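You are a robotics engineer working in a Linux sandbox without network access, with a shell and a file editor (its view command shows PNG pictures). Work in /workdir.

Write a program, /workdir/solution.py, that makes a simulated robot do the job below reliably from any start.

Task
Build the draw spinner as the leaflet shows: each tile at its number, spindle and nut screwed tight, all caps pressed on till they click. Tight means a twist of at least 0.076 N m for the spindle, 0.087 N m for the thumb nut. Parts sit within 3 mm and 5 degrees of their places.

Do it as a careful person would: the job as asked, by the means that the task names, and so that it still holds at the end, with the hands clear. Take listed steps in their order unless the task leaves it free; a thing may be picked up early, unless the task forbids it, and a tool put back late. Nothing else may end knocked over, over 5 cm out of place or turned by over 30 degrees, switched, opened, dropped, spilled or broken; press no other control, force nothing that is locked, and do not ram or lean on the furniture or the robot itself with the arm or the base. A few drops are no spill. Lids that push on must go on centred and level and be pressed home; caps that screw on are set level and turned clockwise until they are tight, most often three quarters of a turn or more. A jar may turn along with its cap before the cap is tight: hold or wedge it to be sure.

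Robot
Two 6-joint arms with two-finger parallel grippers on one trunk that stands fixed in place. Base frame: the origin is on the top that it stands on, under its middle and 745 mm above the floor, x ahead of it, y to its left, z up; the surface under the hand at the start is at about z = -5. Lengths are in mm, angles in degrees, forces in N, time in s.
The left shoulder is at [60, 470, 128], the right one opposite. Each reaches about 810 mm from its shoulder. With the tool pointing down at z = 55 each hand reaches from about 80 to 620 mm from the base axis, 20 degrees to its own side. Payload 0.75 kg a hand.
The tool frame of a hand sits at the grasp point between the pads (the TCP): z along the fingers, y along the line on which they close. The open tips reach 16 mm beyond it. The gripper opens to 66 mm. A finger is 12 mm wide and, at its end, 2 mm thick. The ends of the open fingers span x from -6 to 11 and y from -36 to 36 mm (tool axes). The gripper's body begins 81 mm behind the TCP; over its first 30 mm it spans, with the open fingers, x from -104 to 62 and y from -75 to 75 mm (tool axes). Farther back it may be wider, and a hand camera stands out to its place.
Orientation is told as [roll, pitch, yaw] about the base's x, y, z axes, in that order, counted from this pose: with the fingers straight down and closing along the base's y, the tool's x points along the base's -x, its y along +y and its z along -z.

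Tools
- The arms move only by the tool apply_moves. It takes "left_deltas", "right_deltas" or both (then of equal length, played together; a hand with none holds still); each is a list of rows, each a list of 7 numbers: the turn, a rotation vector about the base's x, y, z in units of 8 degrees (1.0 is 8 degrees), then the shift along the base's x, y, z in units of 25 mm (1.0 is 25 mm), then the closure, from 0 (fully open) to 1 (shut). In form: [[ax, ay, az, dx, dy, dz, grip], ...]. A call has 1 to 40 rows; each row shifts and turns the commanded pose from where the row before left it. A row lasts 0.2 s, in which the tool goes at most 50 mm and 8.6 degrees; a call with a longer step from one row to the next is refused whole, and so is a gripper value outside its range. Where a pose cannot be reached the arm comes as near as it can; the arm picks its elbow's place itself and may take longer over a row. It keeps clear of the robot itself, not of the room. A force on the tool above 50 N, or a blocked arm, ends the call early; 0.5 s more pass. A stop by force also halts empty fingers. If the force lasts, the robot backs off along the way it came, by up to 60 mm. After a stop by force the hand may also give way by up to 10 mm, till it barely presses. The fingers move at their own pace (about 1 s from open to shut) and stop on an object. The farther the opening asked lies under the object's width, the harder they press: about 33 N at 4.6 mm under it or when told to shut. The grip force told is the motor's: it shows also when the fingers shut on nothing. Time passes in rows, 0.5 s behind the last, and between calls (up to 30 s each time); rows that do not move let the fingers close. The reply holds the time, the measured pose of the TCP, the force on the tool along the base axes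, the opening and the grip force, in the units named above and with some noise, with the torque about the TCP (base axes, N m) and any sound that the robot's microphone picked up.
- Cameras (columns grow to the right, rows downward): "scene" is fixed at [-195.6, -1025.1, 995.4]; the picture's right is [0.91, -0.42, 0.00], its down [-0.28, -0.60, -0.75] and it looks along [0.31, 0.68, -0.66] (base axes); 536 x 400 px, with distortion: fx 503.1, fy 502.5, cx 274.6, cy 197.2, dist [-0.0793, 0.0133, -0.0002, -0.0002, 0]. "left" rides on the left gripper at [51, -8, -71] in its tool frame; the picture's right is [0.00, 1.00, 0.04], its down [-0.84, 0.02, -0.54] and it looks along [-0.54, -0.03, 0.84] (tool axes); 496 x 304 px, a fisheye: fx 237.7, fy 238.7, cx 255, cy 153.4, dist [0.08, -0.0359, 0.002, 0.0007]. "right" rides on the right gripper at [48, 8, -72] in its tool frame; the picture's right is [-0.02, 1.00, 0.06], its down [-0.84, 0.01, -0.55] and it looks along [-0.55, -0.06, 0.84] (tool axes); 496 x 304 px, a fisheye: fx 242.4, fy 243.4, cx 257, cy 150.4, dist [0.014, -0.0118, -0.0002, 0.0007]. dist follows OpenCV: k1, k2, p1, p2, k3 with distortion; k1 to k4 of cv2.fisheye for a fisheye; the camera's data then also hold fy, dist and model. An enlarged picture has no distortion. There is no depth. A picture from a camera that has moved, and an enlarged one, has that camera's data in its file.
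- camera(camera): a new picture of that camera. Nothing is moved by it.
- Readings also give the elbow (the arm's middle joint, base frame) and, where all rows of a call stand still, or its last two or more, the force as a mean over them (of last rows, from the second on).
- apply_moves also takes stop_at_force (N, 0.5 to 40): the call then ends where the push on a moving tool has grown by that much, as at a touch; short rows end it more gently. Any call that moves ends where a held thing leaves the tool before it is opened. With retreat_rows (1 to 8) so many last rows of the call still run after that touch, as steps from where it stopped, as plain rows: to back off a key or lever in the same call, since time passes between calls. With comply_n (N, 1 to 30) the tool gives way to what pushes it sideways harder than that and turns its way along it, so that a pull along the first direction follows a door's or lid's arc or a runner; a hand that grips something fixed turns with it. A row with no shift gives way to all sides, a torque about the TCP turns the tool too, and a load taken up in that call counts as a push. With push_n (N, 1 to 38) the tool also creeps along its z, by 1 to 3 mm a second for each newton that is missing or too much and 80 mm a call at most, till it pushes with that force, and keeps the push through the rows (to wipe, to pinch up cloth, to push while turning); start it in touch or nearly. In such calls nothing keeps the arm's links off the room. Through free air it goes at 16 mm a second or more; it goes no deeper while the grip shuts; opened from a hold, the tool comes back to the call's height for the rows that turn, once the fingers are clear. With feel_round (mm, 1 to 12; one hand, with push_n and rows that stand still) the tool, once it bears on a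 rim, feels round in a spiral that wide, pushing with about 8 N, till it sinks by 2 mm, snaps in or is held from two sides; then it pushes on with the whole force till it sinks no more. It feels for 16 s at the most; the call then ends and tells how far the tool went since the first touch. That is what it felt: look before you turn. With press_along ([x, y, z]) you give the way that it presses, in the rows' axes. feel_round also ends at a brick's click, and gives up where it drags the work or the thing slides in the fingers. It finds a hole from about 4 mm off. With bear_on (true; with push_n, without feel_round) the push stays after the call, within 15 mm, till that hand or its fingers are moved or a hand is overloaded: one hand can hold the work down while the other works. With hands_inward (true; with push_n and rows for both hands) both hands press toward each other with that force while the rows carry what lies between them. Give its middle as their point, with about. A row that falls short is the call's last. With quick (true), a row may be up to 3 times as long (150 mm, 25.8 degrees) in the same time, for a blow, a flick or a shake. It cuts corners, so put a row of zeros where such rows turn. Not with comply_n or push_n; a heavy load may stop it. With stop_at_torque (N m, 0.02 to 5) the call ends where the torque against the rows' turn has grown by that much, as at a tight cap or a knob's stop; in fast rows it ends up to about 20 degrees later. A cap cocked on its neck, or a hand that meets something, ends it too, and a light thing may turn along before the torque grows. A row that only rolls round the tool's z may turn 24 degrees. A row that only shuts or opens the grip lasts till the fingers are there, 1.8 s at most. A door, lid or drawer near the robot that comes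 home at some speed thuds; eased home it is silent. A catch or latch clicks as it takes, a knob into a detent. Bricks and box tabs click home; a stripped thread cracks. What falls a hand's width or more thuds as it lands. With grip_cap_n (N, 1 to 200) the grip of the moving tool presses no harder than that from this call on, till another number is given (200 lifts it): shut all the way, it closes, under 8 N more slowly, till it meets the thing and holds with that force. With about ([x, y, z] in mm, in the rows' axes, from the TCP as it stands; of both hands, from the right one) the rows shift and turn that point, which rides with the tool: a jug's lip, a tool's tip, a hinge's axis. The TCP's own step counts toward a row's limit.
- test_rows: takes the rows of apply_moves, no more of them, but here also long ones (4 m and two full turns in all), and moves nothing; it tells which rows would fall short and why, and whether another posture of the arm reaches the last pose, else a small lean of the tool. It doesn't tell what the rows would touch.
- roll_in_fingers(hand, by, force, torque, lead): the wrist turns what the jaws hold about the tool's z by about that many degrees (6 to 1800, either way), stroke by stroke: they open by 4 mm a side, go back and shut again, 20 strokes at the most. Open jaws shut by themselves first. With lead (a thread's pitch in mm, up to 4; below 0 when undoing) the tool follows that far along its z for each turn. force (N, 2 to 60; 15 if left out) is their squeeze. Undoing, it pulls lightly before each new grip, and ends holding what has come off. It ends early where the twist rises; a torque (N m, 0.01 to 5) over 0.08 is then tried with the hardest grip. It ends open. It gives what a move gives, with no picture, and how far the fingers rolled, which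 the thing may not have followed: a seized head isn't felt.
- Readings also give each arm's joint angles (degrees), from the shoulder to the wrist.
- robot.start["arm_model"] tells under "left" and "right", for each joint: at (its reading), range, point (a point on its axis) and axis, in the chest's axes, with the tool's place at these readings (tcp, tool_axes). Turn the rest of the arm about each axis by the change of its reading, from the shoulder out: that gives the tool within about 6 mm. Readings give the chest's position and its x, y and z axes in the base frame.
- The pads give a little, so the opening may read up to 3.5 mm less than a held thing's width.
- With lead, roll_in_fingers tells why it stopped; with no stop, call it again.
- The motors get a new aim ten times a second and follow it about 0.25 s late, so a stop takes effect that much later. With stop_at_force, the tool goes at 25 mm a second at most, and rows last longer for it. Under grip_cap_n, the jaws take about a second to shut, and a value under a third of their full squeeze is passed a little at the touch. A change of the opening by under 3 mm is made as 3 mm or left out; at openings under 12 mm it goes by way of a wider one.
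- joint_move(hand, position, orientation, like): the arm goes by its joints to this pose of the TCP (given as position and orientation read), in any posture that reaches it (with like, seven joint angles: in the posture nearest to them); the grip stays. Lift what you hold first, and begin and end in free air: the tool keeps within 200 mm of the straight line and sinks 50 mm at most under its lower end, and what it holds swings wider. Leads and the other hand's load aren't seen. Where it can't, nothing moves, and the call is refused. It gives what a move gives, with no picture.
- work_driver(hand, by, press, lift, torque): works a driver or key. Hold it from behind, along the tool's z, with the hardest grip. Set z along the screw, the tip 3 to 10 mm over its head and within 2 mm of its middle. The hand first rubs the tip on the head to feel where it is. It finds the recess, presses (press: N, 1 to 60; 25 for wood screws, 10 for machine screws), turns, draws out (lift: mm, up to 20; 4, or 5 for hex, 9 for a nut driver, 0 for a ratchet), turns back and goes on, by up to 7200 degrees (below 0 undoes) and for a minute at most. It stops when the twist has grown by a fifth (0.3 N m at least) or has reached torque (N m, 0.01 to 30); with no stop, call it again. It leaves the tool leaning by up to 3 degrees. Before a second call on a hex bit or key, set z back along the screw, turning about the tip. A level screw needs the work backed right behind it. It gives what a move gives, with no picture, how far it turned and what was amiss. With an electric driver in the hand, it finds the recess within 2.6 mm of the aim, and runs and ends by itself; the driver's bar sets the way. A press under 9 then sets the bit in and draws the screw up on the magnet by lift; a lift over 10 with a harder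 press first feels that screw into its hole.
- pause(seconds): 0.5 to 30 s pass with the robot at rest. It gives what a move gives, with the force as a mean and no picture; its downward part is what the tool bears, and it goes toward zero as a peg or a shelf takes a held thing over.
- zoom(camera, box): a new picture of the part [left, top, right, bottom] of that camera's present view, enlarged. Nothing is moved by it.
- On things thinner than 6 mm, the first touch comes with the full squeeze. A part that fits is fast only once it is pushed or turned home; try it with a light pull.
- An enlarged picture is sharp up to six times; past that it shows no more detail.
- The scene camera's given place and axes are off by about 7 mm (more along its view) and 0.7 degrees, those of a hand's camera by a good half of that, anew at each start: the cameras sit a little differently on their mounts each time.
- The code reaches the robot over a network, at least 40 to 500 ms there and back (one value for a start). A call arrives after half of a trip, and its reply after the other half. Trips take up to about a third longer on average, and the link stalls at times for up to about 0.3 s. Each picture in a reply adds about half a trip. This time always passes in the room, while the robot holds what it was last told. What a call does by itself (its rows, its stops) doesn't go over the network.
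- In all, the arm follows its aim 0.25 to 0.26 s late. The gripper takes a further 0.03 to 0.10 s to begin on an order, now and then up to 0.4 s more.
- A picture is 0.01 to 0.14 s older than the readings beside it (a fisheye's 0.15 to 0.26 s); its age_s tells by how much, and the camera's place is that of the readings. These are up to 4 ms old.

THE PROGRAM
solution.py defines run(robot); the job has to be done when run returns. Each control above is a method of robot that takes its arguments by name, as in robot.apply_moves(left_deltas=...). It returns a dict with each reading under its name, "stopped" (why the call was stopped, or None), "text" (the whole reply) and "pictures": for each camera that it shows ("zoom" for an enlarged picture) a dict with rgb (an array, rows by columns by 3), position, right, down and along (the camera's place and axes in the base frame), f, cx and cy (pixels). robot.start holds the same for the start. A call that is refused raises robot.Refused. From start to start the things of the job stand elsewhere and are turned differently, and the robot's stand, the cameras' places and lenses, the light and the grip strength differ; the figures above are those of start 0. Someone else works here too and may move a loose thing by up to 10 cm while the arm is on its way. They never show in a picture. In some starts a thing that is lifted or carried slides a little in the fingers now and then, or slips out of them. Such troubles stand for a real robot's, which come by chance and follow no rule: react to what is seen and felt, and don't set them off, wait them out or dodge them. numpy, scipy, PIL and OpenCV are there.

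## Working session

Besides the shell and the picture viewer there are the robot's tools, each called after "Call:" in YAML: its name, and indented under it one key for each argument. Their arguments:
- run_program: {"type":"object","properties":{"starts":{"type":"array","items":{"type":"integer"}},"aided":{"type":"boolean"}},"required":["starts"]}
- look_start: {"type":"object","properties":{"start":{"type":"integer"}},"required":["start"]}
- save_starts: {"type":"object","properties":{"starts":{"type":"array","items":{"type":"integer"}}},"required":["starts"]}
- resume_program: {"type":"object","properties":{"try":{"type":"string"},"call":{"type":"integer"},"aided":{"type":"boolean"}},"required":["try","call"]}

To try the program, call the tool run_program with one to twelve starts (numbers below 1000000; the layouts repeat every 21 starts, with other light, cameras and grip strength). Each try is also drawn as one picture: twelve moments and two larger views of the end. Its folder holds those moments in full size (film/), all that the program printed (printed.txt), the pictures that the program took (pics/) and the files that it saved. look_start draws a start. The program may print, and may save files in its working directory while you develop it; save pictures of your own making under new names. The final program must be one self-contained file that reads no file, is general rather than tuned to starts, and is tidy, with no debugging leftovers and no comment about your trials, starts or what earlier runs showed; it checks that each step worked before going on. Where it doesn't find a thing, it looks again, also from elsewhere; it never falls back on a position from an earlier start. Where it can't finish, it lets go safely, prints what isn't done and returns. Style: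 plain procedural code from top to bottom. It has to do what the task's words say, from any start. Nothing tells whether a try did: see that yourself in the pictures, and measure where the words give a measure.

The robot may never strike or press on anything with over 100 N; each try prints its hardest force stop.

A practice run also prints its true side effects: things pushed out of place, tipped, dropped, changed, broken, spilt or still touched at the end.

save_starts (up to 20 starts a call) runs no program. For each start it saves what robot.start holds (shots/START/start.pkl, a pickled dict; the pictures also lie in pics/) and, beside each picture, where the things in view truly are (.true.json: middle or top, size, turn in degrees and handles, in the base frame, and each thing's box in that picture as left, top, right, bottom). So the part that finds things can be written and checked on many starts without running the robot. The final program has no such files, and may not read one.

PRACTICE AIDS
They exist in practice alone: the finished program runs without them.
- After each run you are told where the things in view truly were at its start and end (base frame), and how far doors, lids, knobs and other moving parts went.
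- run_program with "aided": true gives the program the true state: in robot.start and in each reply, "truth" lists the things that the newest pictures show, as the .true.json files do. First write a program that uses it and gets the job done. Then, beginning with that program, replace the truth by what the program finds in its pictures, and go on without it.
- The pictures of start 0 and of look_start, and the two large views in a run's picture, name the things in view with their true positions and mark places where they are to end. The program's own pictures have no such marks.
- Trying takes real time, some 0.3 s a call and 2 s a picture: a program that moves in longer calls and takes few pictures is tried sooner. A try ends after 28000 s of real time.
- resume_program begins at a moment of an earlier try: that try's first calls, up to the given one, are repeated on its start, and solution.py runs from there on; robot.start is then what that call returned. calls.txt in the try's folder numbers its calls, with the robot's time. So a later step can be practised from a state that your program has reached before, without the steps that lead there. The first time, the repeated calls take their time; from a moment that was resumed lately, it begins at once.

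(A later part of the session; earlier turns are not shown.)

```bash
cd /workdir && cat src/70_hold*
```

```text
# ---------------------------------------------------------------- looking round

# Places of the left hand (x, y, yaw) from which its camera sees its half of the table.
LOOKOUTS = [(280, 430, 0), (460, 440, 0), (460, 270, 0), (330, 130, 0), (250, 260, 0),
            (150, 260, -170), (130, 200, -40)]


def look_around(robot, hand):
    return [look(robot, hand, (side, -0.65), 0.65) for side in (-0.5, 0.5)]


def survey(robot):
    """Calibrates cameras and arms, and finds the base, the leaflet and the parts."""
    views, ahead, sightings = [], [], []
    for hand in HANDS:
        move(robot, hand, upright_tool(*tool_pose(hand)[:2, 3], 260))
        for x, y, yaw in ((330, 400, 0), (260, 330, -50), (300, 470, -90), (300, 250, 60)):
            move(robot, hand, upright_tool(x, y * SIDE[hand], 240, yaw * SIDE[hand]))
            set_aim(robot, hand)
            if calibrate_camera(robot, hand):
                break
            log('CAMERA CALIBRATION FAILED', hand)  #dev
        else:
            raise Trouble(f"the {hand} camera does not show the fingers")
    for hand, side in SIDE.items():
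        for x, y, yaw in LOOKOUTS:
            move(robot, hand, upright_tool(x, y * side, 275 if x > 400 else 250, yaw * side))
            views += look_around(robot, hand)
        move(robot, hand, pose(rot("y", -55) @ DOWN, (330, 170 * side, 270)))
        ahead.append(look(robot, hand, (0, -0.6), 1.0))
        robot.note('leaflet')  #dev
        own = sight_base(robot, hand, spot_base(views, BASE_HEIGHT))
        log('sightings', len(own))  #dev
        move(robot, hand, upright_tool(330, 450 * side, 220))
        if len(own) < 3:
            raise Trouble("the base cannot be found")
        sightings += own
    calibrate_arms(sightings)
    table["leaflet"] = find_leaflet([locate_view(view) for view in ahead])
    robot.note('cal', arms={h: {k: v for k, v in arms[h].items() if k != 'lens'} for h in HANDS}, table=table); log('BASE', six(table['base']))  #dev
    note_parts([locate_view(view) for view in views + [view for view, _ in sightings]], 0.5)


def overlooks(hand, point, distance, asides=(0,), part=None):
    """Free poses from which the hand's camera sees a point past the fingers."""
    way, points = rot("z", heading(point - arms[hand]["shoulder"])), obstacles(without=part)
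    for roll, aside in itertools.product((0, 110, -110, 55, -55), asides):
        for lean in (0, 12, 24, 36):
            tool = (pose(way @ rot("y", -lean) @ rot("z", roll) @ DOWN, point)
                    @ shift(-40, aside, -distance))
            if pose_cost(hand, tool, FULL_OPENING, points, 0) < 60:
                yield tool
                break


def lookouts(near):
    """Hands and poses to search from: round a point first, then all over the table."""
    hands = sorted(HANDS, key=lambda hand: np.linalg.norm(near - arms[hand]["shoulder"]))
    for tool in overlooks(hands[0], np.r_[near[:2], table["z"]], 210):
        yield hands[0], tool
    for roll, hand, (x, y, _) in itertools.product((0, 150), hands, LOOKOUTS):
        spot = np.array([x, y * SIDE[hand], 0])
        yaw = heading(spot - arms[hand]["shoulder"]) + roll * SIDE[hand]
        tool = raised(hand, upright_tool(*spot - 70 * rot("z", yaw)[:, 0], yaw), 200, 570)
        if pose_cost(hand, tool, FULL_OPENING, obstacles(), 0) < 200:
            yield hand, tool


def search(robot, found):
    """Looks for the missing parts until found() holds."""
    views = []
    for hand, tool in lookouts(table.get("lost", table["base"][:3, 3])):
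        make_room(robot, hand)
        travel(robot, hand, tool)
        set_fingers(robot, hand, FULL_OPENING)
        views += look_around(robot, hand)
        robot.note('search'); log('search', hand, tool[:3, 3])  #dev
        note_parts(views[-6:], 0.56)
        if found():
            return
    note_parts(views, 0.42)


def forget(part):
    """Drops a part from the known ones, because it is not where it was thought to be."""
    table["parts"] = [other for other in table["parts"] if other is not part]
    table["lost"] = (tool_pose(part["hand"]) if "hand" in part else part["pose"])[:3, 3]


def look_at_part(robot, hand, kind, frame, margin):
    return look_at(robot, hand, middle_of(kind, frame), np.linalg.norm(size_of(kind)) / 2 + margin)


def look_at_base(robot, hand, hiding):
    """A wide view in which the parts that may hide the base are left out."""
    view = look(robot, hand, (0, -0.5), 1.0)
    for part in hiding:
        frame = view["tool"] @ part["held"] if "hand" in part else part["pose"]
        view["fingers"] |= covered(view, frame, KINDS[part["kind"]]["solids"], 3)
    return view


def adopt_base(base):
    """Takes a new pose for the base and for all that is mounted on it."""
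    base = levelled(base, table["base"][2, 3])
    for part in table["parts"]:
        if "step" in part:
            part["pose"] = base @ inverse(table["base"]) @ part["pose"]
    table["base"] = base


def search_base(robot, hand, part):
    """Finds the base again from high above, looking past the part that the hand may hold."""
    opening, middle = now[hand + "_width"], table["base"][:3, 3]
    for tool in overlooks(hand, middle, 220, (0, 120, -120), part):
        travel(robot, hand, tool, part)
        set_fingers(robot, hand, 0 if part else FULL_OPENING)
        base = find_base(look_at_base(robot, hand, [part] if part else []), middle[2])
        if base is not None:
            log('BASE AGAIN', six(inverse(table['base']) @ base))  #dev
            set_fingers(robot, hand, 0 if part else opening)
            return adopt_base(base)
    raise Trouble("the base cannot be found")


# ---------------------------------------------------------------- taking and putting

def holds(part):
    return abs(now[part["hand"] + "_width"] + 1.3 - GRIPS[part["kind"]][1]) < 2.8


def check_hold(robot, part):
    """Looks how the part lies in the fingers, where it may have slid."""
    hand, kind = part["hand"], part["kind"]
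    if not holds(part):
        raise Trouble(f"the {kind} slipped out")
    view = look_at_part(robot, hand, kind, tool_pose(hand) @ part["held"], 9)
    pads, before = view["tool"] @ shift(*TIPS), view["tool"] @ part["held"]
    tilted = [pads @ pose(rot("y", angle)) @ inverse(pads) @ before for angle in range(-12, 13, 3)]
    slides = box(np.arange(-6, 6.1, 0.6), [0], np.arange(-6, 14, 0.6)) @ pads[:3, :3].T
    spread = np.array([1, 3, 0.01 if kind in ROUND else 2, 3, 1, 2])
    fits = [fit_part(view, kind, before, pads, spread / 30, (3, 2)),
            fit_part(view, kind, before, pads, spread, (10, 5, 3, 2)),
            fit_part(view, kind, search_part(view, kind, tilted, slides, 0.5), pads, spread)]
    frame = fits[np.argmax([max(fits[0][1], 0.38), fits[1][1] - 0.06, fits[2][1] - 0.12])][0]
    robot.note('held', kind=kind, pose=frame); log(' held', now[hand + '_width'], six(inverse(pads) @ frame @ inverse(before) @ pads), *[f[1] for f in fits])  #dev
    part["held"] = inverse(view["tool"]) @ frame


def take(robot, part, plan):
    """Looks closely at a part, shuts the fingers on it and sees how they hold it."""
    hand, kind = plan["hand"], part["kind"]
    grasp = inverse(part["pose"]) @ plan["take"]
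    make_room(robot, hand)
    set_fingers(robot, hand, opening_for(kind))
    travel(robot, hand, shift(z=rise_over(kind)) @ plan["take"])
    set_aim(robot, hand)
    view = look_at_part(robot, hand, kind, part["pose"], 18)
    frame, matched, _ = follow(view, kind, part["pose"], 8, 6)
    robot.note('close', kind=kind, pose=frame); log(' close', six(inverse(part['pose']) @ frame), matched, _)  #dev
    if matched < (0.3 if "spindle" in kind else 0.45):
        forget(part)
        raise Trouble(f"the {kind} is no longer where it was")
    part["pose"], tool = frame, frame @ grasp
    move(robot, hand, shift(z=23) @ tool, 15)
    settle(robot, hand, shift(z=18) @ tool, 1.0)
    if lower(robot, hand, tool, 6) > 4:
        raise Trouble(f"the fingers do not get down beside the {kind}")
    log(' at', (tool_pose(hand) - tool)[:3, 3])  #dev
    set_fingers(robot, hand, 0)
    part["hand"] = hand
    if not holds(part):
        raise Trouble(f"the fingers missed the {kind}")
    view = look_at_part(robot, hand, kind, frame, 9)
    poses = [turned(frame, tool[:3, 3], angle) for angle in ([0] if kind in ROUND else (-2, 0, 2))]
    frame = search_part(view, kind, poses, square_grid(5, 0.5), 0.6)
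    frame, matched, _ = fit_part(view, kind, frame, shift(*middle_of(kind, frame)),
                                 [1, 1, 0.01 if kind in ROUND else 3, 3, 3, 0.5])
    robot.note('shut', kind=kind, pose=frame); log(' shut', now[hand + '_width'], now[hand + '_grip_force'], six(inverse(part['pose']) @ frame), matched, _)  #dev
    part["held"] = inverse(view["tool"]) @ frame
    move(robot, hand, shift(z=25) @ tool, 10)


def let_go(robot, part, rise):
    """Opens the fingers and lifts the hand off the part."""
    hand = part.pop("hand")
    tool = tool_pose(hand)
    set_fingers(robot, hand, opening_for(part["kind"]))
    move(robot, hand, shift(z=rise) @ tool, 12)


def set_down(robot, part, place, rests_as):
    """Puts the held part on the table, where it rests as this kind."""
    hand = part["hand"]
    travel(robot, hand, shift(z=25) @ place @ inverse(part["held"]), part)
    check_hold(robot, part)
    tool = place @ inverse(part["held"])
    move(robot, hand, shift(z=12) @ tool, 15)
    lower(robot, hand, shift(z=-4) @ tool, 2.5)
    frame = tool_pose(hand) @ part["held"]
    if rests_as != part["kind"]:
        frame = frame @ LYING[rests_as]
    log(' down', rests_as, six(frame), table['z'])  #dev
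    part.update(kind=rests_as, pose=levelled(frame, table["z"]), relays=part.get("relays", 0) + 1)
    let_go(robot, part, rise_over(rests_as))


def come_over(robot, hand, local, part=None):
    """Goes to a pose given in the base's frame. Returns the base's pose as seen from there."""
    for _ in range(2):
        q = joints_for(hand, table["base"] @ local)
        if (q != q.clip(*LIMITS)).any():
            raise Trouble("the place is out of reach")
        travel(robot, hand, table["base"] @ local, part)
        set_aim(robot, hand)
        if part:
            check_hold(robot, part)
        view = look_at_base(robot, hand, [p for p in table["parts"] if "step" in p or p is part])
        base, counts = fit_base(view, table["base"], (7, 4, 2), (0.3, 0.3, 0.7, 2, 2, 1))
        robot.note('base', pose=base); log(' base', six(inverse(table['base']) @ base), counts[:, :2].ravel())  #dev
        if counts[0, 0] >= 10 and (counts[:, 0] >= [0.6, 0.5] * counts[:, 1]).all():
            adopt_base(base)
            return base
        search_base(robot, hand, part)
    return table["base"]
```

```bash
cd /workdir && cat src/80_mount* src/90_run*
```

```text
# ---------------------------------------------------------------- mounting

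# Heights of a part's underside over the base: where it is clear of its stud or the spindle, where
# its hole meets that, where it comes to rest by itself, and where it ends.
HEIGHTS = {"tile": (33, 22, 0, 0), "stud cap": (33, 22, 15.3, 14), "spindle": (90, 9, 7, 0),
           "bearing": (96, 88, 24, 24), "arrow": (96, 88, 34, 34), "spacer": (96, 88, 54, 54),
           "thumb nut": (96, 88, 72.5, 66), "end cap": (96, 88, 80, 78.5)}
HARDEST_PUSH = 44
PITCH = 1.25
STROKE = 160    # the roll to either side when screwing
TIGHT = 0.12    # the least twist, in N m beyond the joint's friction, that counts as tight


def put_on(robot, part, target):
    """Lowers the held part over its stud or the spindle until it rests at the target."""
    hand, kind = part["hand"], part["kind"]
    clear, entry, rest, _ = HEIGHTS[kind]
    seat = inverse(table["base"]) @ target
    if kind in SCREWED:
        seat = seat @ yawed(joints_for(hand, target @ inverse(part["held"]))[5] + STROKE)

    def rests_on(base):
        off = (tool_pose(hand) @ part["held"] - base @ seat)[:3, 3]
        log(' ON' if abs(off[2]) < 3.5 and np.hypot(*off[:2]) < 3 else ' STUCK', off, now[hand + '_force'])  #dev
        return abs(off[2]) < 3.5 and np.hypot(*off[:2]) < 3

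    for count, aside in enumerate([(0, 0)] * 3 + [(1, 0), (-0.5, 0.9), (-0.5, -0.9)]):
        if count == 2:
            search_base(robot, hand, part)
        base = come_over(robot, hand, shift(z=clear - rest) @ seat @ inverse(part["held"]), part)
        if kind in SCREWED and (abs(part["held"][0, 2]) > 0.07 or abs(part["held"][0, 3]) > 3):
            raise Trouble(f"the {kind} sits askew in the fingers")
        tool = shift(*aside) @ base @ seat @ inverse(part["held"])
        over = shift(z=entry - rest + 3.5) @ tool
        move(robot, hand, shift(z=5) @ over, 15)
        settle(robot, hand, over)
        log(' over', (tool_pose(hand) - over)[:3, 3], softness(hand))  #dev
        if lower(robot, hand, shift(z=max(entry - rest - 5, -1)) @ tool, 2.3) < 1:
            lower(robot, hand, shift(z=-1.5) @ tool, 4)
        if not rests_on(base):
            check_hold(robot, part)
        if rests_on(base):
            part["pose"] = table["base"] @ seat
            return
        move(robot, hand, shift(z=7) @ over, 8)
    raise Trouble(f"the {kind} does not go on")


def clicked(part):
    return any("snap" in sound or "click" in sound for sound in sounds[part["sounds"]:])


def plan_press(top):
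    """The hand and pose to press on a point with shut fingers, leaning only as the reach needs."""
    options, points = [], obstacles()
    for hand, lean, roll in itertools.product(HANDS, range(0, 31, 3), (90, -90)):
        way = rot("z", heading(top - arms[hand]["shoulder"]))
        tool = (pose(way @ rot("y", -lean) @ rot("z", roll) @ DOWN, top + way[:, 0] * min(lean / 6, 1.4))
                @ shift(*-TIPS))
        cost = (pose_cost(hand, shift(z=10) @ tool, 0, points, 10) + lean ** 2 / 2
                + joint_cost(hand, shift(z=-35) @ tool)
                + np.linalg.norm(tool_pose(hand)[:3, 3] - top) / 20)
        options.append((cost, hand, tool))
    return min(options, key=lambda option: option[0])[1:]


def touch(robot, hand, tool):
    """Sets the fingertips down at a pose, anew if they land off it."""
    for _ in range(4):
        move(robot, hand, shift(z=10) @ tool, 15)
        settle(robot, hand, shift(z=5) @ tool)
        lower(robot, hand, shift(z=-2) @ tool, 2.5)
        log(' touch', hand, 'lean', np.degrees(np.arccos(-tool[2, 2])), (tool_pose(hand) - tool)[:3, 3], softness(hand))  #dev
        if np.hypot(*(tool_pose(hand) - tool)[:2, 3]) < 1.3:
            return


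def press(robot, part):
    """Presses a cap that sits on its stud with the shut fingertips, ever harder, till it clicks."""
    hand, tool = plan_press(apply(part["pose"], (0, 0, size_of(part["kind"])[2])))
    local = inverse(table["base"]) @ tool
    outward = rot("z", heading(tool[:3, 3] - arms[hand]["shoulder"]))[:, 0]
    make_room(robot, hand)
    for farther in (0.4, 1.2, -0.4, 0.4):
        set_fingers(robot, hand, 0)
        tool = shift(*farther * outward) @ come_over(robot, hand, shift(z=20) @ local) @ local
        touch(robot, hand, tool)
        q, force = joints(hand), 12
        for _ in range(9):
            bear_down(robot, hand, q, force)
            log('  push', force, (tool_pose(hand) - tool)[:3, 3], now[hand + '_force'])  #dev
            if clicked(part) or (tool - tool_pose(hand))[2, 3] > 5:
                break
            force += np.clip(HARDEST_PUSH - np.linalg.norm(now[hand + "_force"]), -3, 6)
        log(' PRESSED' if clicked(part) else ' NO CLICK', force, (tool_pose(hand) - tool)[:3, 3], now[hand + '_force'], joints(hand) - q)  #dev
        bear_down(robot, hand, q, 0)
        move(robot, hand, shift(z=20) @ tool, 10)
        if clicked(part):
            return
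    raise Trouble(f"the {part['kind']} does not click")


def stroke_start(hand, part):
    """Joint angles with the roll joint's axis on that of the part, rolled right back."""
    x, y, z = grasp_pose(part["kind"], part["pose"], 0, 0)[:3, 3]
    q = backward(hand, upright_tool(x, y, z + arms[hand]["flange"][2, 3])) - arms[hand]["offsets"]
    return np.r_[q[:5], -STROKE]


def grip_anew(robot, hand, part):
    """Opens, rolls back and shuts again."""
    arm, q = arms[hand], stroke_start(hand, part)
    set_fingers(robot, hand, opening_for(part["kind"]))
    glide(robot, hand, np.r_[(q + arm["drift"])[:5], arm["aim"][5]], 2)
    roll_to(robot, hand, -STROKE, 23)
    off = (tool_pose(hand) - tool_pose(hand, q))[:3, 3]
    if np.hypot(*off[:2]) > 2 or abs(off[2]) > 1.5:
        settle(robot, hand, tool_pose(hand, q), 0.7)
        drive(robot, hand, [joints(hand) + arm["drift"]])
    log('  regrip', off, (tool_pose(hand) - tool_pose(hand, q))[:3, 3])  #dev
    set_fingers(robot, hand, 0)


def twist(robot, hand, friction):
    """Turns on in small steps. Returns how far the twist rose over the joint's friction."""
    most = 0
    for _ in range(12):
        roll_to(robot, hand, arms[hand]["aim"][5] + 1.5, 8)
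        most = max(most, now[hand + "_torque"][2] - friction)
        log('  twist', now[hand + '_torque'][2], friction, now[hand + '_width'], joints(hand)[5])  #dev
        if most > 1.6 * TIGHT:
            break
    return most


def screw(robot, hand, part):
    """Turns a part down its thread, stroke by stroke, until it is tight.

    The earlier on its way down it stops turning, the more often it has to withstand the twist."""
    kind, frictions, withstood = part["kind"], [], 0
    clear, _, rest, end = HEIGHTS[kind] + table["base"][2, 3]
    if "hand" not in part:
        set_fingers(robot, hand, opening_for(kind))
        local = inverse(table["base"]) @ tool_pose(hand, stroke_start(hand, part))
        base = come_over(robot, hand, shift(z=clear - rest) @ local)
        move(robot, hand, base @ shift(z=5) @ local, 12)
        part["hand"] = hand
        grip_anew(robot, hand, part)
    for _ in range(14):
        if not holds(part):
            raise Trouble(f"the fingers lost the {kind}")
        start = joints(hand)[5]
        free = roll_to(robot, hand, STROKE, 10, stop_at_torque=TIGHT)
        part["pose"][2, 3] = max(part["pose"][2, 3] - PITCH * (joints(hand)[5] - start) / 360, end)
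        log('  stroke', joints(hand)[5] - start, now[hand + '_torque'][2], now[hand + '_force'], now[hand + '_width'], (tool_pose(hand) - table['base'])[:3, 3])  #dev
        if free:
            frictions.append(now[hand + "_torque"][2])
        else:
            set_fingers(robot, hand, opening_for(kind))
            set_aim(robot, hand)
        grip_anew(robot, hand, part)
        if not free and twist(robot, hand, np.median(frictions or [0.15])) > TIGHT:
            withstood += 1
            if withstood > (part["pose"][2, 3] - end) / 2:
                part["pose"][2, 3] = end
                return
    raise Trouble(f"the {kind} does not get tight")


def check_seat(robot, hand, part):
    """Looks whether a part sits at its place, if need be from several sides."""
    kind = part["kind"]
    for tool in [None, *overlooks(hand, middle_of(kind, part["pose"]), 70 + size_of(kind)[2])]:
        if tool is not None:
            travel(robot, hand, tool)
            set_fingers(robot, hand, FULL_OPENING)
        view = look_at_part(robot, hand, kind, part["pose"], 20)
        frame, matched, visible = follow(view, kind, part["pose"], 2.1)
        robot.note('after', kind=kind, pose=frame); log(' after', (frame - part["pose"])[:3, 3], matched, visible)  #dev
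        if matched > 0.35 and visible > 0.4 and abs(frame - part["pose"])[:3, 3].max() < 3:
            return
    forget(part)
    raise Trouble(f"the {kind} is not at its place")



# ---------------------------------------------------------------- the job

STEPS = ([("tile", number) for number in NUMBERS] + [("stud cap", number) for number in NUMBERS]
         + [(kind, "") for kind in ("spindle", "bearing", "arrow", "spacer", "thumb nut", "end cap")])


def fetch(robot, kind, number):
    """Gets a part into a hand that reaches its place. Returns the part and its pose there."""
    def loose():
        return [part for part in table["parts"] if standing(part["kind"]) == kind
                and "step" not in part and part.get("number", number) == number]

    if not loose():
        search(robot, loose)
    if not loose():
        raise Trouble(f"the {kind} cannot be found")
    clear, _, rest, _ = HEIGHTS[kind]
    seat = table["base"] @ (place_frame(number) @ shift(STUD_CIRCLE) if number else np.eye(4))
    targets = [seat @ shift(z=rest) @ yawed(angle) for angle in range(0, 360, 30 if kind == "arrow" else 360)]
    part = min(loose(), key=lambda part: plan_carry(
        part["kind"], part["pose"], targets, clear - rest, obstacles(without=part), LEANS)["cost"])
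    for _ in range(5):
        plan = plan_next(part, targets, clear - rest)
        take(robot, part, plan)
        if "rests_as" not in plan:
            return part, plan["target"]
        set_down(robot, part, plan["target"], plan["rests_as"])
    raise Trouble(f"the {kind} cannot be handed on")


def mount(robot, step):
    """Does one step of the leaflet, or what is left of it."""
    kind = step[0]
    clear, _, _, end = HEIGHTS[kind]
    part = next((part for part in table["parts"] if part.get("step") == step), None)
    if part is None:
        part, target = fetch(robot, *step)
        part["sounds"] = len(sounds)
        put_on(robot, part, target)
        part.update(step=step, put_by=part["hand"])
    hand = part["put_by"]
    make_room(robot, hand)
    if kind in SCREWED:
        screw(robot, hand, part)
    if "hand" in part:
        let_go(robot, part, max(clear - end, 30))
    check_seat(robot, hand, part)
    if kind.endswith("cap"):
        press(robot, part)


def clear_hands(robot):
    """Lifts both hands off the work and puts back a loose part that one of them holds."""
    for hand in HANDS:
        part = next((part for part in table["parts"] if part.get("hand") == hand), None)
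        carrying = part is not None and "step" not in part and holds(part)
        if part and not carrying:
            if "step" not in part:
                forget(part)
            del part["hand"]
            set_fingers(robot, hand, max(opening_for(part["kind"]), now[hand + "_width"] + 10))
        move(robot, hand, raised(hand, tool_pose(hand), 130), 15)
        set_aim(robot, hand)
        if carrying:
            set_down(robot, part, part["pose"], part["kind"])


def attempt(robot, action, *arguments):
    """Runs an action. If it goes wrong, tells why, frees the hands and returns False."""
    try:
        action(robot, *arguments)
        return True
    except (Trouble, robot.Refused) as reason:
        print(f"{now['time']:.0f} s: {reason}")
        log('TROUBLE', reason, truth(robot, arguments[0]) if action is mount else '')  #dev
        if action is not clear_hands:
            any(attempt(robot, clear_hands) for _ in range(3))
        return False


def run(robot):
    set_up(robot)
    left = list(STEPS)
    if any(attempt(robot, survey) for _ in range(2)):
        while left and any(attempt(robot, mount, left[0]) for _ in range(6)):
            log('DONE', *left[0], now['time'], truth(robot, left[0]))  #dev
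            left.pop(0)
        for hand in HANDS:
            attempt(robot, park, hand)
    if left:
        print("Not done:", ", ".join(f"{kind} {number}".strip() for kind, number in left))
    else:
        print("The spinner is built.")
```

```bash
cd /workdir && cat src/60_plan*
```

```text
# ---------------------------------------------------------------- room and reach

# Where the fingertips take a part, how wide it is there, and how the hand may be turned to it.
ANY_TURN = range(0, 360, 15)
GRIPS = {"tile": ((-14, 0, 3), 56, (90, 270)), "stud cap": ((0, 0, 3), 16, ANY_TURN),
         "spindle": ((0, 0, 8), 26, ANY_TURN), "lying spindle": ((38, 0, 3), 11, (0, 180)),
         "bearing": ((0, 0, 2.5), 30, ANY_TURN), "arrow": ((0, 0, 5), 30, (0, 180)),
         "spacer": ((0, 0, 2.5), 24, ANY_TURN), "thumb nut": ((0, 0, 2.5), 30, ANY_TURN),
         "end cap": ((0, 0, 3), 20, ANY_TURN)}
SCREWED = ("spindle", "thumb nut")
LEANS = (0, 10, -10, 20, -20, 30, -30)
STEEP_LEANS = (40, -40, 36, -36, 44, -44)   # with which a lying part can be stood up
UNFIT = 1e4                                 # the cost of a pose that cannot be taken


@functools.lru_cache(None)
def hand_solids(hand, opening):
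    """The hand's convex pieces as hulls, each with the gap that it should keep."""
    finger = [np.vstack([box((-6, 10), (0, 2), [16]), box((-18, 18), (0, 22), [-29])]),
              np.vstack([box((-18, 18), (0, 22), [-29]), box((-34, 28), (0, 50), [-50, -81])])]
    fingers = [(piece + [0, opening / 2, 0]) * [1, side, 1] for side in (1, -1) for piece in finger]
    body = [box((-104, 62), (-75, 75), (-160, -81)), box((-45, 45), (-45, 45), (-235, -160)),
            box(*[(-17, 17)] * 3) + arms[hand]["told_mount"][:3, 3]]
    return [(ConvexHull(corners), 8) for corners in fingers] + [
        (ConvexHull(corners), 30) for corners in body]


def column(x, y, radius, heights):
    return np.vstack([circle(radius, z, 12 + int(radius / 2))[0] for z in heights]) + [x, y, 0]


def obstacles(without=None):
    """Points on everything that stands on the table, leaving out one part."""
    fittings = [column(0, 0, r, [0]) for r in (BASE_RADIUS, 110, 100)]
    fittings += [apply(place_frame(n), column(STUD_CIRCLE, 0, 4, [STUD_HEIGHT])) for n in NUMBERS]
    points = [apply(table["base"], np.vstack(fittings)), column(0, 0, 50, (10, 30, 50))]
    points += [column(-0.25 * max(z - 100, 0), 0, 36, [z]) for z in range(70, 460, 25)]
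    points += [column(*arm["shoulder"][:2], 66, range(10, 180, 25)) for arm in arms.values()]
    sheet = box(np.arange(0, 301, 15), np.arange(-210, 211, 15), [0])
    back = shift(300) @ pose(rot("y", 2 * LEAFLET_SLOPE))
    points += [apply(table["leaflet"], sheet), apply(table["leaflet"] @ back, sheet)]
    return np.vstack(points + [points_on(part) for part in table["parts"] if part is not without])


def joint_cost(hand, tool):
    """How near the arm comes to its limits at this pose."""
    q = joints_for(hand, tool)
    spare = np.minimum(q - LIMITS[0], LIMITS[1] - q) - 4
    if spare.min() < 0:
        return UNFIT
    return (np.maximum([0, 5, 40, 10, 12, 12] - spare, 0) ** 2).sum() / 8 + (q[5] / 100) ** 2


def crowding(hand, tool, opening, points, load=()):
    """How near the hand, and a load given as hulls, come to the points and to the table."""
    near = apply(inverse(tool), points[((points - tool[:3, 3]) ** 2).sum(1) < 250 ** 2])
    cost = 0.0
    for hull, wanted in [*hand_solids(hand, round(opening)), *((hull, 14) for hull in load)]:
        some = near[((near > hull.min_bound - wanted) & (near < hull.max_bound + wanted)).all(1)]
        gap = (some @ hull.equations[:, :3].T + hull.equations[:, 3]).max(1).min(initial=wanted)
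        if wanted > 20:
            gap = min(gap, 1.5 * (apply(tool, hull.points)[:, 2].min() - table["z"]))
        if gap < 0.15 * wanted:
            return UNFIT
        cost += 150 * (1 - gap / wanted) ** 2
    return cost


def pose_cost(hand, tool, opening, points, rise):
    """The cost of coming down to a pose from so much higher up."""
    cost = joint_cost(hand, shift(z=rise) @ tool) + joint_cost(hand, tool)
    return cost if cost >= UNFIT else cost + crowding(hand, tool, opening, points)


def grasp_pose(kind, frame, turn, lean):
    """The tool pose that holds a part at this pose, leaning about the line between the pads."""
    pads = TIPS * ([0, 1, 1] if kind in SCREWED and lean == 0 else 1)
    return (frame @ shift(*GRIPS[kind][0]) @ shift(z=0.06 * abs(lean))
            @ pose(rot("z", turn) @ DOWN @ rot("y", lean)) @ shift(*-pads))


def opening_for(kind):
    return float(np.clip(GRIPS[kind][1] + 13, 29, FULL_OPENING))


def rise_over(kind):
    """How far over its grasp the hand looks at a part."""
    return max(size_of(kind)[2] + 5, 40)


def best_grasp(hand, kind, frames, turns, lean, points, rise):
    """The cheapest way to hold a part at one of these poses: cost, tool pose, the part's pose."""
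    options = [(grasp_pose(kind, frame, turn, lean), frame) for frame in frames for turn in turns]
    costs = [pose_cost(hand, tool, opening_for(kind), points, rise) for tool, _ in options]
    return (min(costs), *options[int(np.argmin(costs))])


def plan_carry(kind, source, targets, rise, points, leans):
    """The best hand and grasp to take a part from its pose to one of the targets."""
    best = dict(cost=UNFIT)
    choices = [ANY_TURN] if kind in ROUND else [[turn] for turn in GRIPS[kind][2]]
    for lean, hand, turns in itertools.product(leans, HANDS, choices):
        cost = (abs(lean) - leans[0]) ** 2 / 10
        if cost < best["cost"]:
            take = best_grasp(hand, kind, [source], turns, lean, points, rise_over(kind))
            if cost + take[0] < best["cost"]:
                put = best_grasp(hand, kind, targets, turns, lean, points, rise)
                if cost + take[0] + put[0] < best["cost"]:
                    best = dict(cost=cost + take[0] + put[0], hand=hand, take=take[1],
                                target=put[1] @ inverse(take[1]) @ source)
                    best['lean'] = lean  #dev
    return best


def free_places(kind, points, near):
    """Poses in which a part can rest clear of all else: between the arms, and near a point."""
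    size = size_of(kind)[:2]
    spots = box(np.arange(60, 520, 15), np.arange(-540, 541, 15), [table["z"]])
    gaps = cKDTree(points[:, :2]).query(spots[:, :2])[0]
    gaps[np.hypot(*(spots - table["base"][:3, 3])[:, :2].T) < BASE_RADIUS] = 0
    offsets = [(spots - arm["shoulder"])[:, :2] for arm in arms.values()]
    gaps = np.min([gaps, *[(abs(offset) - [110, 125]).max(1) for offset in offsets]], axis=0)
    reaches = np.linalg.norm(offsets, axis=2)
    chosen = []
    for cost in (reaches.max(0) - 1.5 * np.minimum(gaps, size.max() / 2 + 25),
                 np.linalg.norm(spots - near, axis=1) / 4 + abs(reaches.min(0) - 380) / 2
                 - 2 * np.minimum(gaps, 90)):
        cost[gaps < size.min() / 2 + 12] = np.inf
        for _ in range(6):
            if np.isfinite(cost.min()):
                chosen.append(spots[cost.argmin()])
                cost[np.linalg.norm(spots - chosen[-1], axis=1) < 25] = np.inf
    places = [resting_at(kind, spot, angle) for spot in chosen
              for angle in range(0, 360, 360 if kind in ROUND else 30)]
    tree = cKDTree(points[:, :2])
    rooms = [tree.query(apply(place, surface_of(kind))[:, :2])[0].min() for place in places]
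    return [(place, max(30 - room, 0)) for place, room in zip(places, rooms) if room > 10]


def stood_up(kind, place):
    """The poses of a lying part's frame in which the part stands at this place."""
    return [place @ yawed(angle) @ inverse(LYING[standing(kind)]) for angle in ANY_TURN]


def plan_relay(part, points, onward, stand_up=False):
    """The best carry to a free place. onward(place) is the cost of going on from there."""
    kind, best = part["kind"], dict(cost=UNFIT)
    rests_as = standing(kind) if stand_up else kind
    for place, cost in free_places(rests_as, points, part["pose"][:3, 3]):
        cost += onward(place)
        if cost < best["cost"] - 10:
            plan = plan_carry(kind, part["pose"], stood_up(kind, place) if stand_up else [place],
                              rise_over(rests_as), points, STEEP_LEANS if stand_up else LEANS)
            if plan["cost"] + cost < best["cost"]:
                best = dict(plan, cost=plan["cost"] + cost, rests_as=rests_as)
    return best


def plan_next(part, targets, rise):
    """The next carry on a part's way to one of the targets: there, or first to a better place."""
    kind, points = part["kind"], obstacles(without=part)

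    def direct(place):
        leans = [0] if standing(kind) in SCREWED else LEANS
        return plan_carry(standing(kind), place, targets, rise, points, leans)

    if kind == standing(kind):
        first = direct(part["pose"])

        def onward(place):
            return direct(place)["cost"]
    else:
        first = plan_relay(part, points, lambda place: min(direct(place)["cost"] / 5, 80), True)

        def onward(place):
            return plan_carry(kind, place, stood_up(kind, place), 90, points, STEEP_LEANS)["cost"] + 80
    detour = 100 * (1 + part.get("relays", 0))
    second = plan_relay(part, points, onward) if first["cost"] > detour + 60 else first
    plan = second if second["cost"] + detour < first["cost"] else first
    log('PLAN', kind, part.get('number'), plan.get('hand'), first['cost'], second['cost'], 'lean', plan.get('lean'), plan.get('rests_as'), part['pose'][:3, 3], plan.get('target', np.eye(4))[:3, 3])  #dev
    if plan["cost"] >= UNFIT:
        raise Trouble(f"no hand can bring the {kind} to its place")
    return plan


def raised(hand, tool, height, radius=598):
    """A pose lifted till the fingertips are so high, and drawn in till the wrist is so near."""
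    tool = shift(z=max(table["z"] + height - apply(tool, TIPS)[2], 0)) @ tool
    wrist = apply(tool, (0, 0, -HAND_LENGTH)) - arms[hand]["shoulder"]
    excess = 1 - np.sqrt(radius ** 2 - wrist[2] ** 2) / np.hypot(*wrist[:2])
    return shift(*-max(excess, 0) * wrist[:2]) @ tool


def travel(robot, hand, tool, part=None):
    """Goes to a pose by the lowest free way: up, across and down. A part may be in the hand."""
    start, points = tool_pose(hand), obstacles(without=part)
    solids = [apply(part["held"], solid) for solid in KINDS[part["kind"]]["solids"]] if part else []
    load, best = [ConvexHull(solid) for solid in solids], (np.inf, None)

    def lowest(frame):
        return apply(frame, np.vstack([TIPS, *solids]))[:, 2].min()

    for height, radius in itertools.product((45, 70, 90, 125, 160, 220), (598, 520, 440)):
        cost = (height + 598 - radius) / 5
        stops = [start, raised(hand, start, height), raised(hand, start, height, radius),
                 raised(hand, tool, height, radius), raised(hand, tool, height), tool]
        for a, b in zip(stops[1:4], stops[2:5]):
            first, last = joints_for(hand, a), joints_for(hand, b)
            count = int(np.linalg.norm((a - b)[:3, 3]) / 12 + abs(first - last)[3:].max() / 8)
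            floor = min(lowest(a), lowest(b), table["z"] + 30) - 5
            for q in joint_path(first, last, count)[1:]:
                if cost < best[0]:
                    between = tool_pose(hand, q)
                    cost += crowding(hand, between, now[hand + "_width"], points, load)
                    cost += UNFIT * (lowest(between) < floor)
        if cost < best[0]:
            best = cost, stops
    if best[0] > 1000: log('  TRAVEL COST', best[0], start[:3, 3], tool[:3, 3])  #dev
    stops = best[1][1:]
    for stop, following in zip(stops, stops[1:]):
        if abs(stop - following).max() > 0.1 and abs(stop - tool_pose(hand))[:3, 3].max() > 8:
            move(robot, hand, stop)
    move(robot, hand, tool)


def park(robot, hand):
    """Takes a hand to its own side, high over the table."""
    home = upright_tool(330, 450 * SIDE[hand], 200)
    if abs(tool_pose(hand) - home)[:3, 3].max() > 60:
        travel(robot, hand, home)


def make_room(robot, hand):
    park(robot, "left" if hand == "right" else "right")
```

```bash
cd /workdir && cat src/30_see*; cat dev/q4.py dev/q1.py dev/ed.py dev/v2.py
```

```text
# ---------------------------------------------------------------- pictures and outlines

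# One finger in the tool frame, y counted from its pad: its outline as the camera sees it, and
# two convex pieces that cover it generously.
FINGER_OUTLINE = np.array([(13.98, 13.43, -10), (8.85, 1.56, 16.25), (8.89, -0.03, 16.25),
                           (-1.05, -0.12, 16.02), (-17.53, 4.5, -29)])
FINGER_PIECES = [
    np.array([*itertools.product((-1.8, 9.6), (-0.8, 2.3), [16.8]),
              *itertools.product((-18.5, 19), (2.5, 23.5), [-29])]),
    np.array([*itertools.product((-19, 22), (2.5, 55), [-27]),
              *itertools.product((-34, 26), (4, 55), [-70])])]


def make_view(hand, picture):
    """A picture with what is known of it, shrunk if it is enlarged more than it is sharp."""
    q = backward(hand, camera_pose(picture) @ inverse(arms[hand]["told_mount"]))
    scale = min(1.0, 600 / picture["f"])
    rgb = cv2.resize(picture["rgb"].astype(np.float32) / 255, None, fx=scale, fy=scale,
                     interpolation=cv2.INTER_AREA)
    return locate_view(dict(hand=hand, q=q, opening=now[hand + "_width"], rgb=rgb,
                            f=scale * picture["f"],
                            middle=scale * np.array([picture["cx"], picture["cy"]]) - 0.5))


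def locate_view(view):
    """Gives the view its camera pose and its finger mask by the present calibration."""
    mount = arms[view["hand"]]["mount"]
    view["tool"] = tool_pose(view["hand"], view["q"])
    view["camera"] = view["tool"] @ mount
    mask = np.zeros(view["rgb"].shape[:2], np.uint8)
    for side in (1, -1):
        for piece in FINGER_PIECES:
            corners = (piece + [0, view["opening"] / 2, 0]) * [1, side, 1]
            hull = cv2.convexHull(np.round(project(view, corners, mount)).astype(np.int32))
            cv2.fillConvexPoly(mask, hull, 1)
    view["fingers"] = mask > 0
    return view


def look(robot, hand, slope, half):
    """An enlarged picture round a line of sight; both are tangents of angles in the camera."""
    lens = arms[hand]["lens"]
    rows, columns = lens["rgb"].shape[:2]
    matrix = np.array([[lens["f"], 0, lens["cx"]], [0, lens["fy"], lens["cy"]], [0, 0, 1]])

    def box(x):
        corners = [x[0] - x[2], x[1] - 8, x[0] + x[2], x[1] + 8]
        return np.clip(corners, [0, 0, 12, 12], [columns - 12, rows - 12, columns, rows])

    def misfit(x):
        corners = box(x)[[0, 1, 2, 1, 0, 3, 2, 3]].reshape(1, 4, 2)
        seen = cv2.fisheye.undistortPoints(corners, matrix, np.array(lens["dist"], float))[0]
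        seen = np.clip(seen, -4, 4)
        return np.r_[(seen.max(0) + seen.min(0)) / 2 - slope, np.ptp(seen, axis=0).max() / 2 - half]

    x = least_squares(misfit, [columns / 2, rows / 2, 60], diff_step=1e-3,
                      bounds=([0, 8, 30], [columns, rows - 8, columns / 2])).x
    reply = robot.zoom(camera=hand, box=[int(round(v)) for v in box(x)])
    take_readings(reply)
    return make_view(hand, reply["pictures"]["zoom"])


def look_at(robot, hand, point, radius):
    """An enlarged picture that shows a ball round a point of the room."""
    seen = apply(inverse(tool_pose(hand) @ arms[hand]["mount"]), point)
    depth = max(seen[2], 30.0)
    return look(robot, hand, seen[:2] / depth, radius * np.linalg.norm(seen) / depth ** 2)


def project(view, points, camera=None):
    camera = view["camera"] if camera is None else camera
    seen = (np.asarray(points, float) - camera[:3, 3]) @ camera[:3, :3]
    return seen[..., :2] / np.maximum(seen[..., 2:], 1.0) * view["f"] + view["middle"]


def sample(image, pixels, outside=np.nan):
    """The image's values at an array (rows by columns by 2) of pixels."""
    pixels = np.clip(pixels, -9, 9999).astype(np.float32)
    return cv2.remap(image, pixels, None, cv2.INTER_LINEAR, borderValue=(outside,) * 4)


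def masked(view, image):
    image = image.copy()
    image[view["fingers"]] = np.nan
    return image


def pixels_and_normals(view, camera, points, tangents):
    pixels = project(view, points, camera)
    along = project(view, points + 0.1 * tangents, camera) - pixels
    along /= np.linalg.norm(along, axis=-1, keepdims=True) + 1e-9
    return pixels, np.stack([-along[..., 1], along[..., 0]], -1)


def find_edges(image, pixels, normals, reach):
    """The edge across each pixel: a fall of a plain image, any change of a colour image.

    Returns its offset along the normal, its strength and whether the place can be seen."""
    steps = np.arange(-reach - 2.5, reach + 2.6, 0.5)
    profile = sample(image, pixels[:, None] + steps[None, :, None] * normals[:, None])
    slope = -2 * ndimage.gaussian_filter1d(profile, 1.6, axis=1, order=1, mode="nearest",
                                           truncate=2.5)
    if slope.ndim == 3:
        slope = np.linalg.norm(slope, axis=2)
    hidden = np.isnan(slope)
    slope = np.nan_to_num(slope)
    best = (slope * np.exp(-0.5 * (steps / (1.2 * reach)) ** 2))[:, 4:-4].argmax(1) + 4
    each = np.arange(len(best))
    before, peak, after = slope[each, best - 1], slope[each, best], slope[each, best + 1]
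    fine = np.clip(0.5 * (before - after) / np.minimum(before - 2 * peak + after, -1e-9), -1, 1)
    visible = ~(hidden[each, best - 1] | hidden[each, best + 1] | hidden[:, len(steps) // 2])
    return steps[best] + 0.5 * fine, np.where(peak >= np.maximum(before, after), peak, 0), visible


def fit_outline(views, outline, camera_at, x, spread, reaches):
    """Adjusts x until a thing's outline lies on the edges in the views.

    camera_at(view, x) is the camera's pose in the thing's frame. outline(view, camera) lists the
    outline's pieces as (points, tangents, image, least strength). spread is the likely size of x.
    Returns x and, for each piece, its numbers of matched, of visible and of all points."""
    x, spread = np.array(x, float), np.array(spread, float)
    for reach in reaches:
        matches, counts = [], []
        for view in views:
            camera = camera_at(view, x)
            found = []
            for points, tangents, image, least in outline(view, camera):
                pixels, normals = pixels_and_normals(view, camera, points, tangents)
                offset, strength, visible = find_edges(image, pixels, normals, reach)
                good = visible & (strength > least)
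                found.append(np.c_[points, pixels + offset[:, None] * normals, normals][good])
                counts.append(((good & (abs(offset) < 1.2)).sum(), visible.sum(), len(points)))
            matches.append((view, np.vstack(found)))
        noise = 0.15 + reach / 8

        def misfit(x):
            errors = np.concatenate([((project(view, m[:, :3], camera_at(view, x)) - m[:, 3:5])
                                      * m[:, 5:]).sum(1) for view, m in matches]) / noise
            return np.r_[np.sign(errors) * np.sqrt(np.log1p(errors ** 2)) / 2, x / spread]

        x = least_squares(misfit, x, x_scale=spread, max_nfev=12).x
    return x, np.array(counts)


def segment(start, end, count):
    """Points and tangents along a straight edge, without its corners."""
    start, end = np.array(start, float), np.array(end, float)
    points = start + np.linspace(0, 1, count + 2)[1:-1, None] * (end - start)
    return points, np.tile((end - start) / np.linalg.norm(end - start), (count, 1))


def circle(radius, z, count=48):
    a = np.linspace(0, 2 * np.pi, count, endpoint=False)
    return (np.c_[radius * np.cos(a), radius * np.sin(a), np.full(count, z)],
            np.c_[-np.sin(a), np.cos(a), np.zeros(count)])


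def box(xs, ys, zs):
    return np.array(list(itertools.product(xs, ys, zs)), float)


def joined(pieces):
    return tuple(np.vstack(column) for column in zip(*pieces))


def lathe(*profile):
    return np.vstack([circle(radius, z)[0] for radius, z in profile])


def prism(half_outline, height):
    return np.array([(x, side * y, z) for x, y in half_outline for side in (1, -1)
                     for z in (0, height)])


def silhouette(view, camera, solids, spacing):
    """Points and tangents along the outer contour of a group of convex solids."""
    hulls, pieces = [], []
    for corners in solids:
        pixels = project(view, corners, camera).astype(np.float32)
        order = cv2.convexHull(pixels, clockwise=True, returnPoints=False).ravel()
        hulls.append(pixels[order])
        loop = corners[np.r_[order, order[0]]]
        sides = np.diff(loop, axis=0)
        lengths = np.linalg.norm(sides, axis=1) + 1e-9
        places = np.arange(spacing / 2, lengths.sum(), spacing)
        k = np.searchsorted(lengths.cumsum(), places)
        tangents = sides[k] / lengths[k, None]
        pieces.append((loop[k + 1] - (lengths.cumsum()[k] - places)[:, None] * tangents, tangents))
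    owners = np.concatenate([np.full(len(piece[0]), k) for k, piece in enumerate(pieces)])
    points, tangents = joined(pieces)
    free = [all(k == owner or cv2.pointPolygonTest(hull, pixel, True) < -0.5
                for k, hull in enumerate(hulls))
            for owner, pixel in zip(owners, project(view, points, camera).tolist())]
    return points[free], tangents[free]


def from_above(view, image, frame, xs, ys):
    """The image redrawn on a grid in a frame's xy plane: rows follow xs, columns follow ys."""
    x, y = np.meshgrid(xs, ys, indexing="ij")
    return sample(image, project(view, np.dstack([x, y, 0 * x]), inverse(frame) @ view["camera"]))


def balanced(view):
    """The picture divided by the table's colour, with the fingers left out."""
    rgb = view["rgb"]
    some = rgb[::4, ::4][~view["fingers"][::4, ::4]]
    grey = some[(some.min(1) > 0.3) & (np.ptp(some, axis=1) < 0.2 * some.max(1))]
    return masked(view, rgb / (np.median(grey, axis=0) if len(grey) > 50 else np.float32(0.7)))


# offline: held fits.  python3 q4.py kinds scale runs
exec(open("lib.py").read())
import sys
ims=[]; M=[]; last={}
def log(*a): last['a']=a
class R:
    def note(s,*a,**k): pass
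for run in runs_of(sys.argv[3:]):
    S,V=calibrated(run); A=states(run)
    for v in V:
        if v['tag']=='held' and (sys.argv[1]=='all' or any(k in v['note']['kind'] for k in sys.argv[1].split(','))):
            part=[p for p in A[v['n']-1][1]['parts'] if 'hand' in p][0]; w=mk(v); look_at_part=lambda *a: w
            try: check_hold(R(),part)
            except Trouble as e: print(e)
            a=last['a']; M.append(a[3:6])
            if abs(a[2][:3]).max()>3 or abs(a[2][3:]).max()>1.2 or max(a[3:6])<0.5:
                print(run,v['n'],part['kind'],a[2].round(1),np.array(a[3:6]))
                cam=inverse(w['tool']@part['held'])@w['camera']; im=draw(w,cam,part_edges(w,cam,part['kind']),float(sys.argv[2])/w['rgb'].shape[0],False)
                cv2.putText(im,f"{run[9:]}:{v['n']}",(3,14),0,.5,(0,255,255),1); ims.append(im)
print(len(M),np.percentile(M,[5,25,50],axis=0)); save(ims,6)
# offline: close and after fits.  python3 q1.py tags kinds runs
exec(open("lib.py").read())
import sys,collections
D=collections.defaultdict(list)
for run in runs_of(sys.argv[3:]):
    S,V=calibrated(run); A=states(run)
    for v in V:
        if v['tag'] in sys.argv[1].split(',') and (sys.argv[2]=='all' or any(k in v['note']['kind'] for k in sys.argv[2].split(','))):
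            kind=v['note']['kind']; t=A[v['n']-1][1]
            part=min((p for p in t['parts'] if p['kind']==kind),key=lambda p:abs(p['pose']-v['note']['pose']).max())
            w=mk(v); f,m,vis=follow(w,kind,part['pose'],*((8,6) if v['tag']=='close' else (2.1,)))
            d=(f-part['pose'])[:3,3]; D[v['tag'],kind].append((m,np.hypot(*d[:2]),run[9:],v['n']))
for k in sorted(D):
    a=sorted(D[k]); print(k,len(a),'med',round(a[len(a)//2][0],2),'rms',np.sqrt(np.mean([x[1]**2 for x in a])).round(2),' '.join(f'{x[2]}:{x[3]}={x[0]:.2f}/{x[1]:.1f}' for x in a[:5]))
def sub(f,a,b):
    f='/workdir/src/'+f if '/' not in f else f
    import glob; f=glob.glob(f+'*')[0]
    s=open(f).read(); assert s.count(a)==1,(f,s.count(a),a); open(f,'w').write(s.replace(a,b))
def cut(f,a,z,b):
    "replace from a up to (not including) z"
    import glob; f=glob.glob('/workdir/src/'+f+'*')[0]
    s=open(f).read(); i=s.index(a); j=s.index(z,i+1) if z else len(s); open(f,'w').write(s[:i]+b+s[j:])
# python3 v2.py scale cols run:n,n,n run:n ...   (append d for dots)
exec(open("lib.py").read())
import sys
sc=float(sys.argv[1]); cols=int(sys.argv[2]); ims=[]
for a in sys.argv[3:]:
    run,ns=a.split(':'); run=os.path.basename(glob.glob('/workdir/runs/'+run.replace('_','_start'))[0]); S,V=calibrated(run)
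    for n in ns.split(','):
        dots=n.endswith('d'); n=int(n.rstrip('d')); v=min(V,key=lambda v:abs(v['n']-n+0.1)); w=mk(v); nt=v['note']
        cam=inverse(nt['pose'])@w['camera'] if nt.get('pose') is not None else None
        pcs=[] if cam is None or not dots else part_edges(w,cam,nt['kind']) if 'kind' in nt else [label_edges(),rim_edges(cam[:3,3])]
        im=draw(w,cam,pcs,sc,dots); cv2.putText(im,f"{run[9:]} {v['n']} {v['tag']}",(3,14),0,.5,(0,255,255),1); ims.append(im)
save(ims,cols)
```

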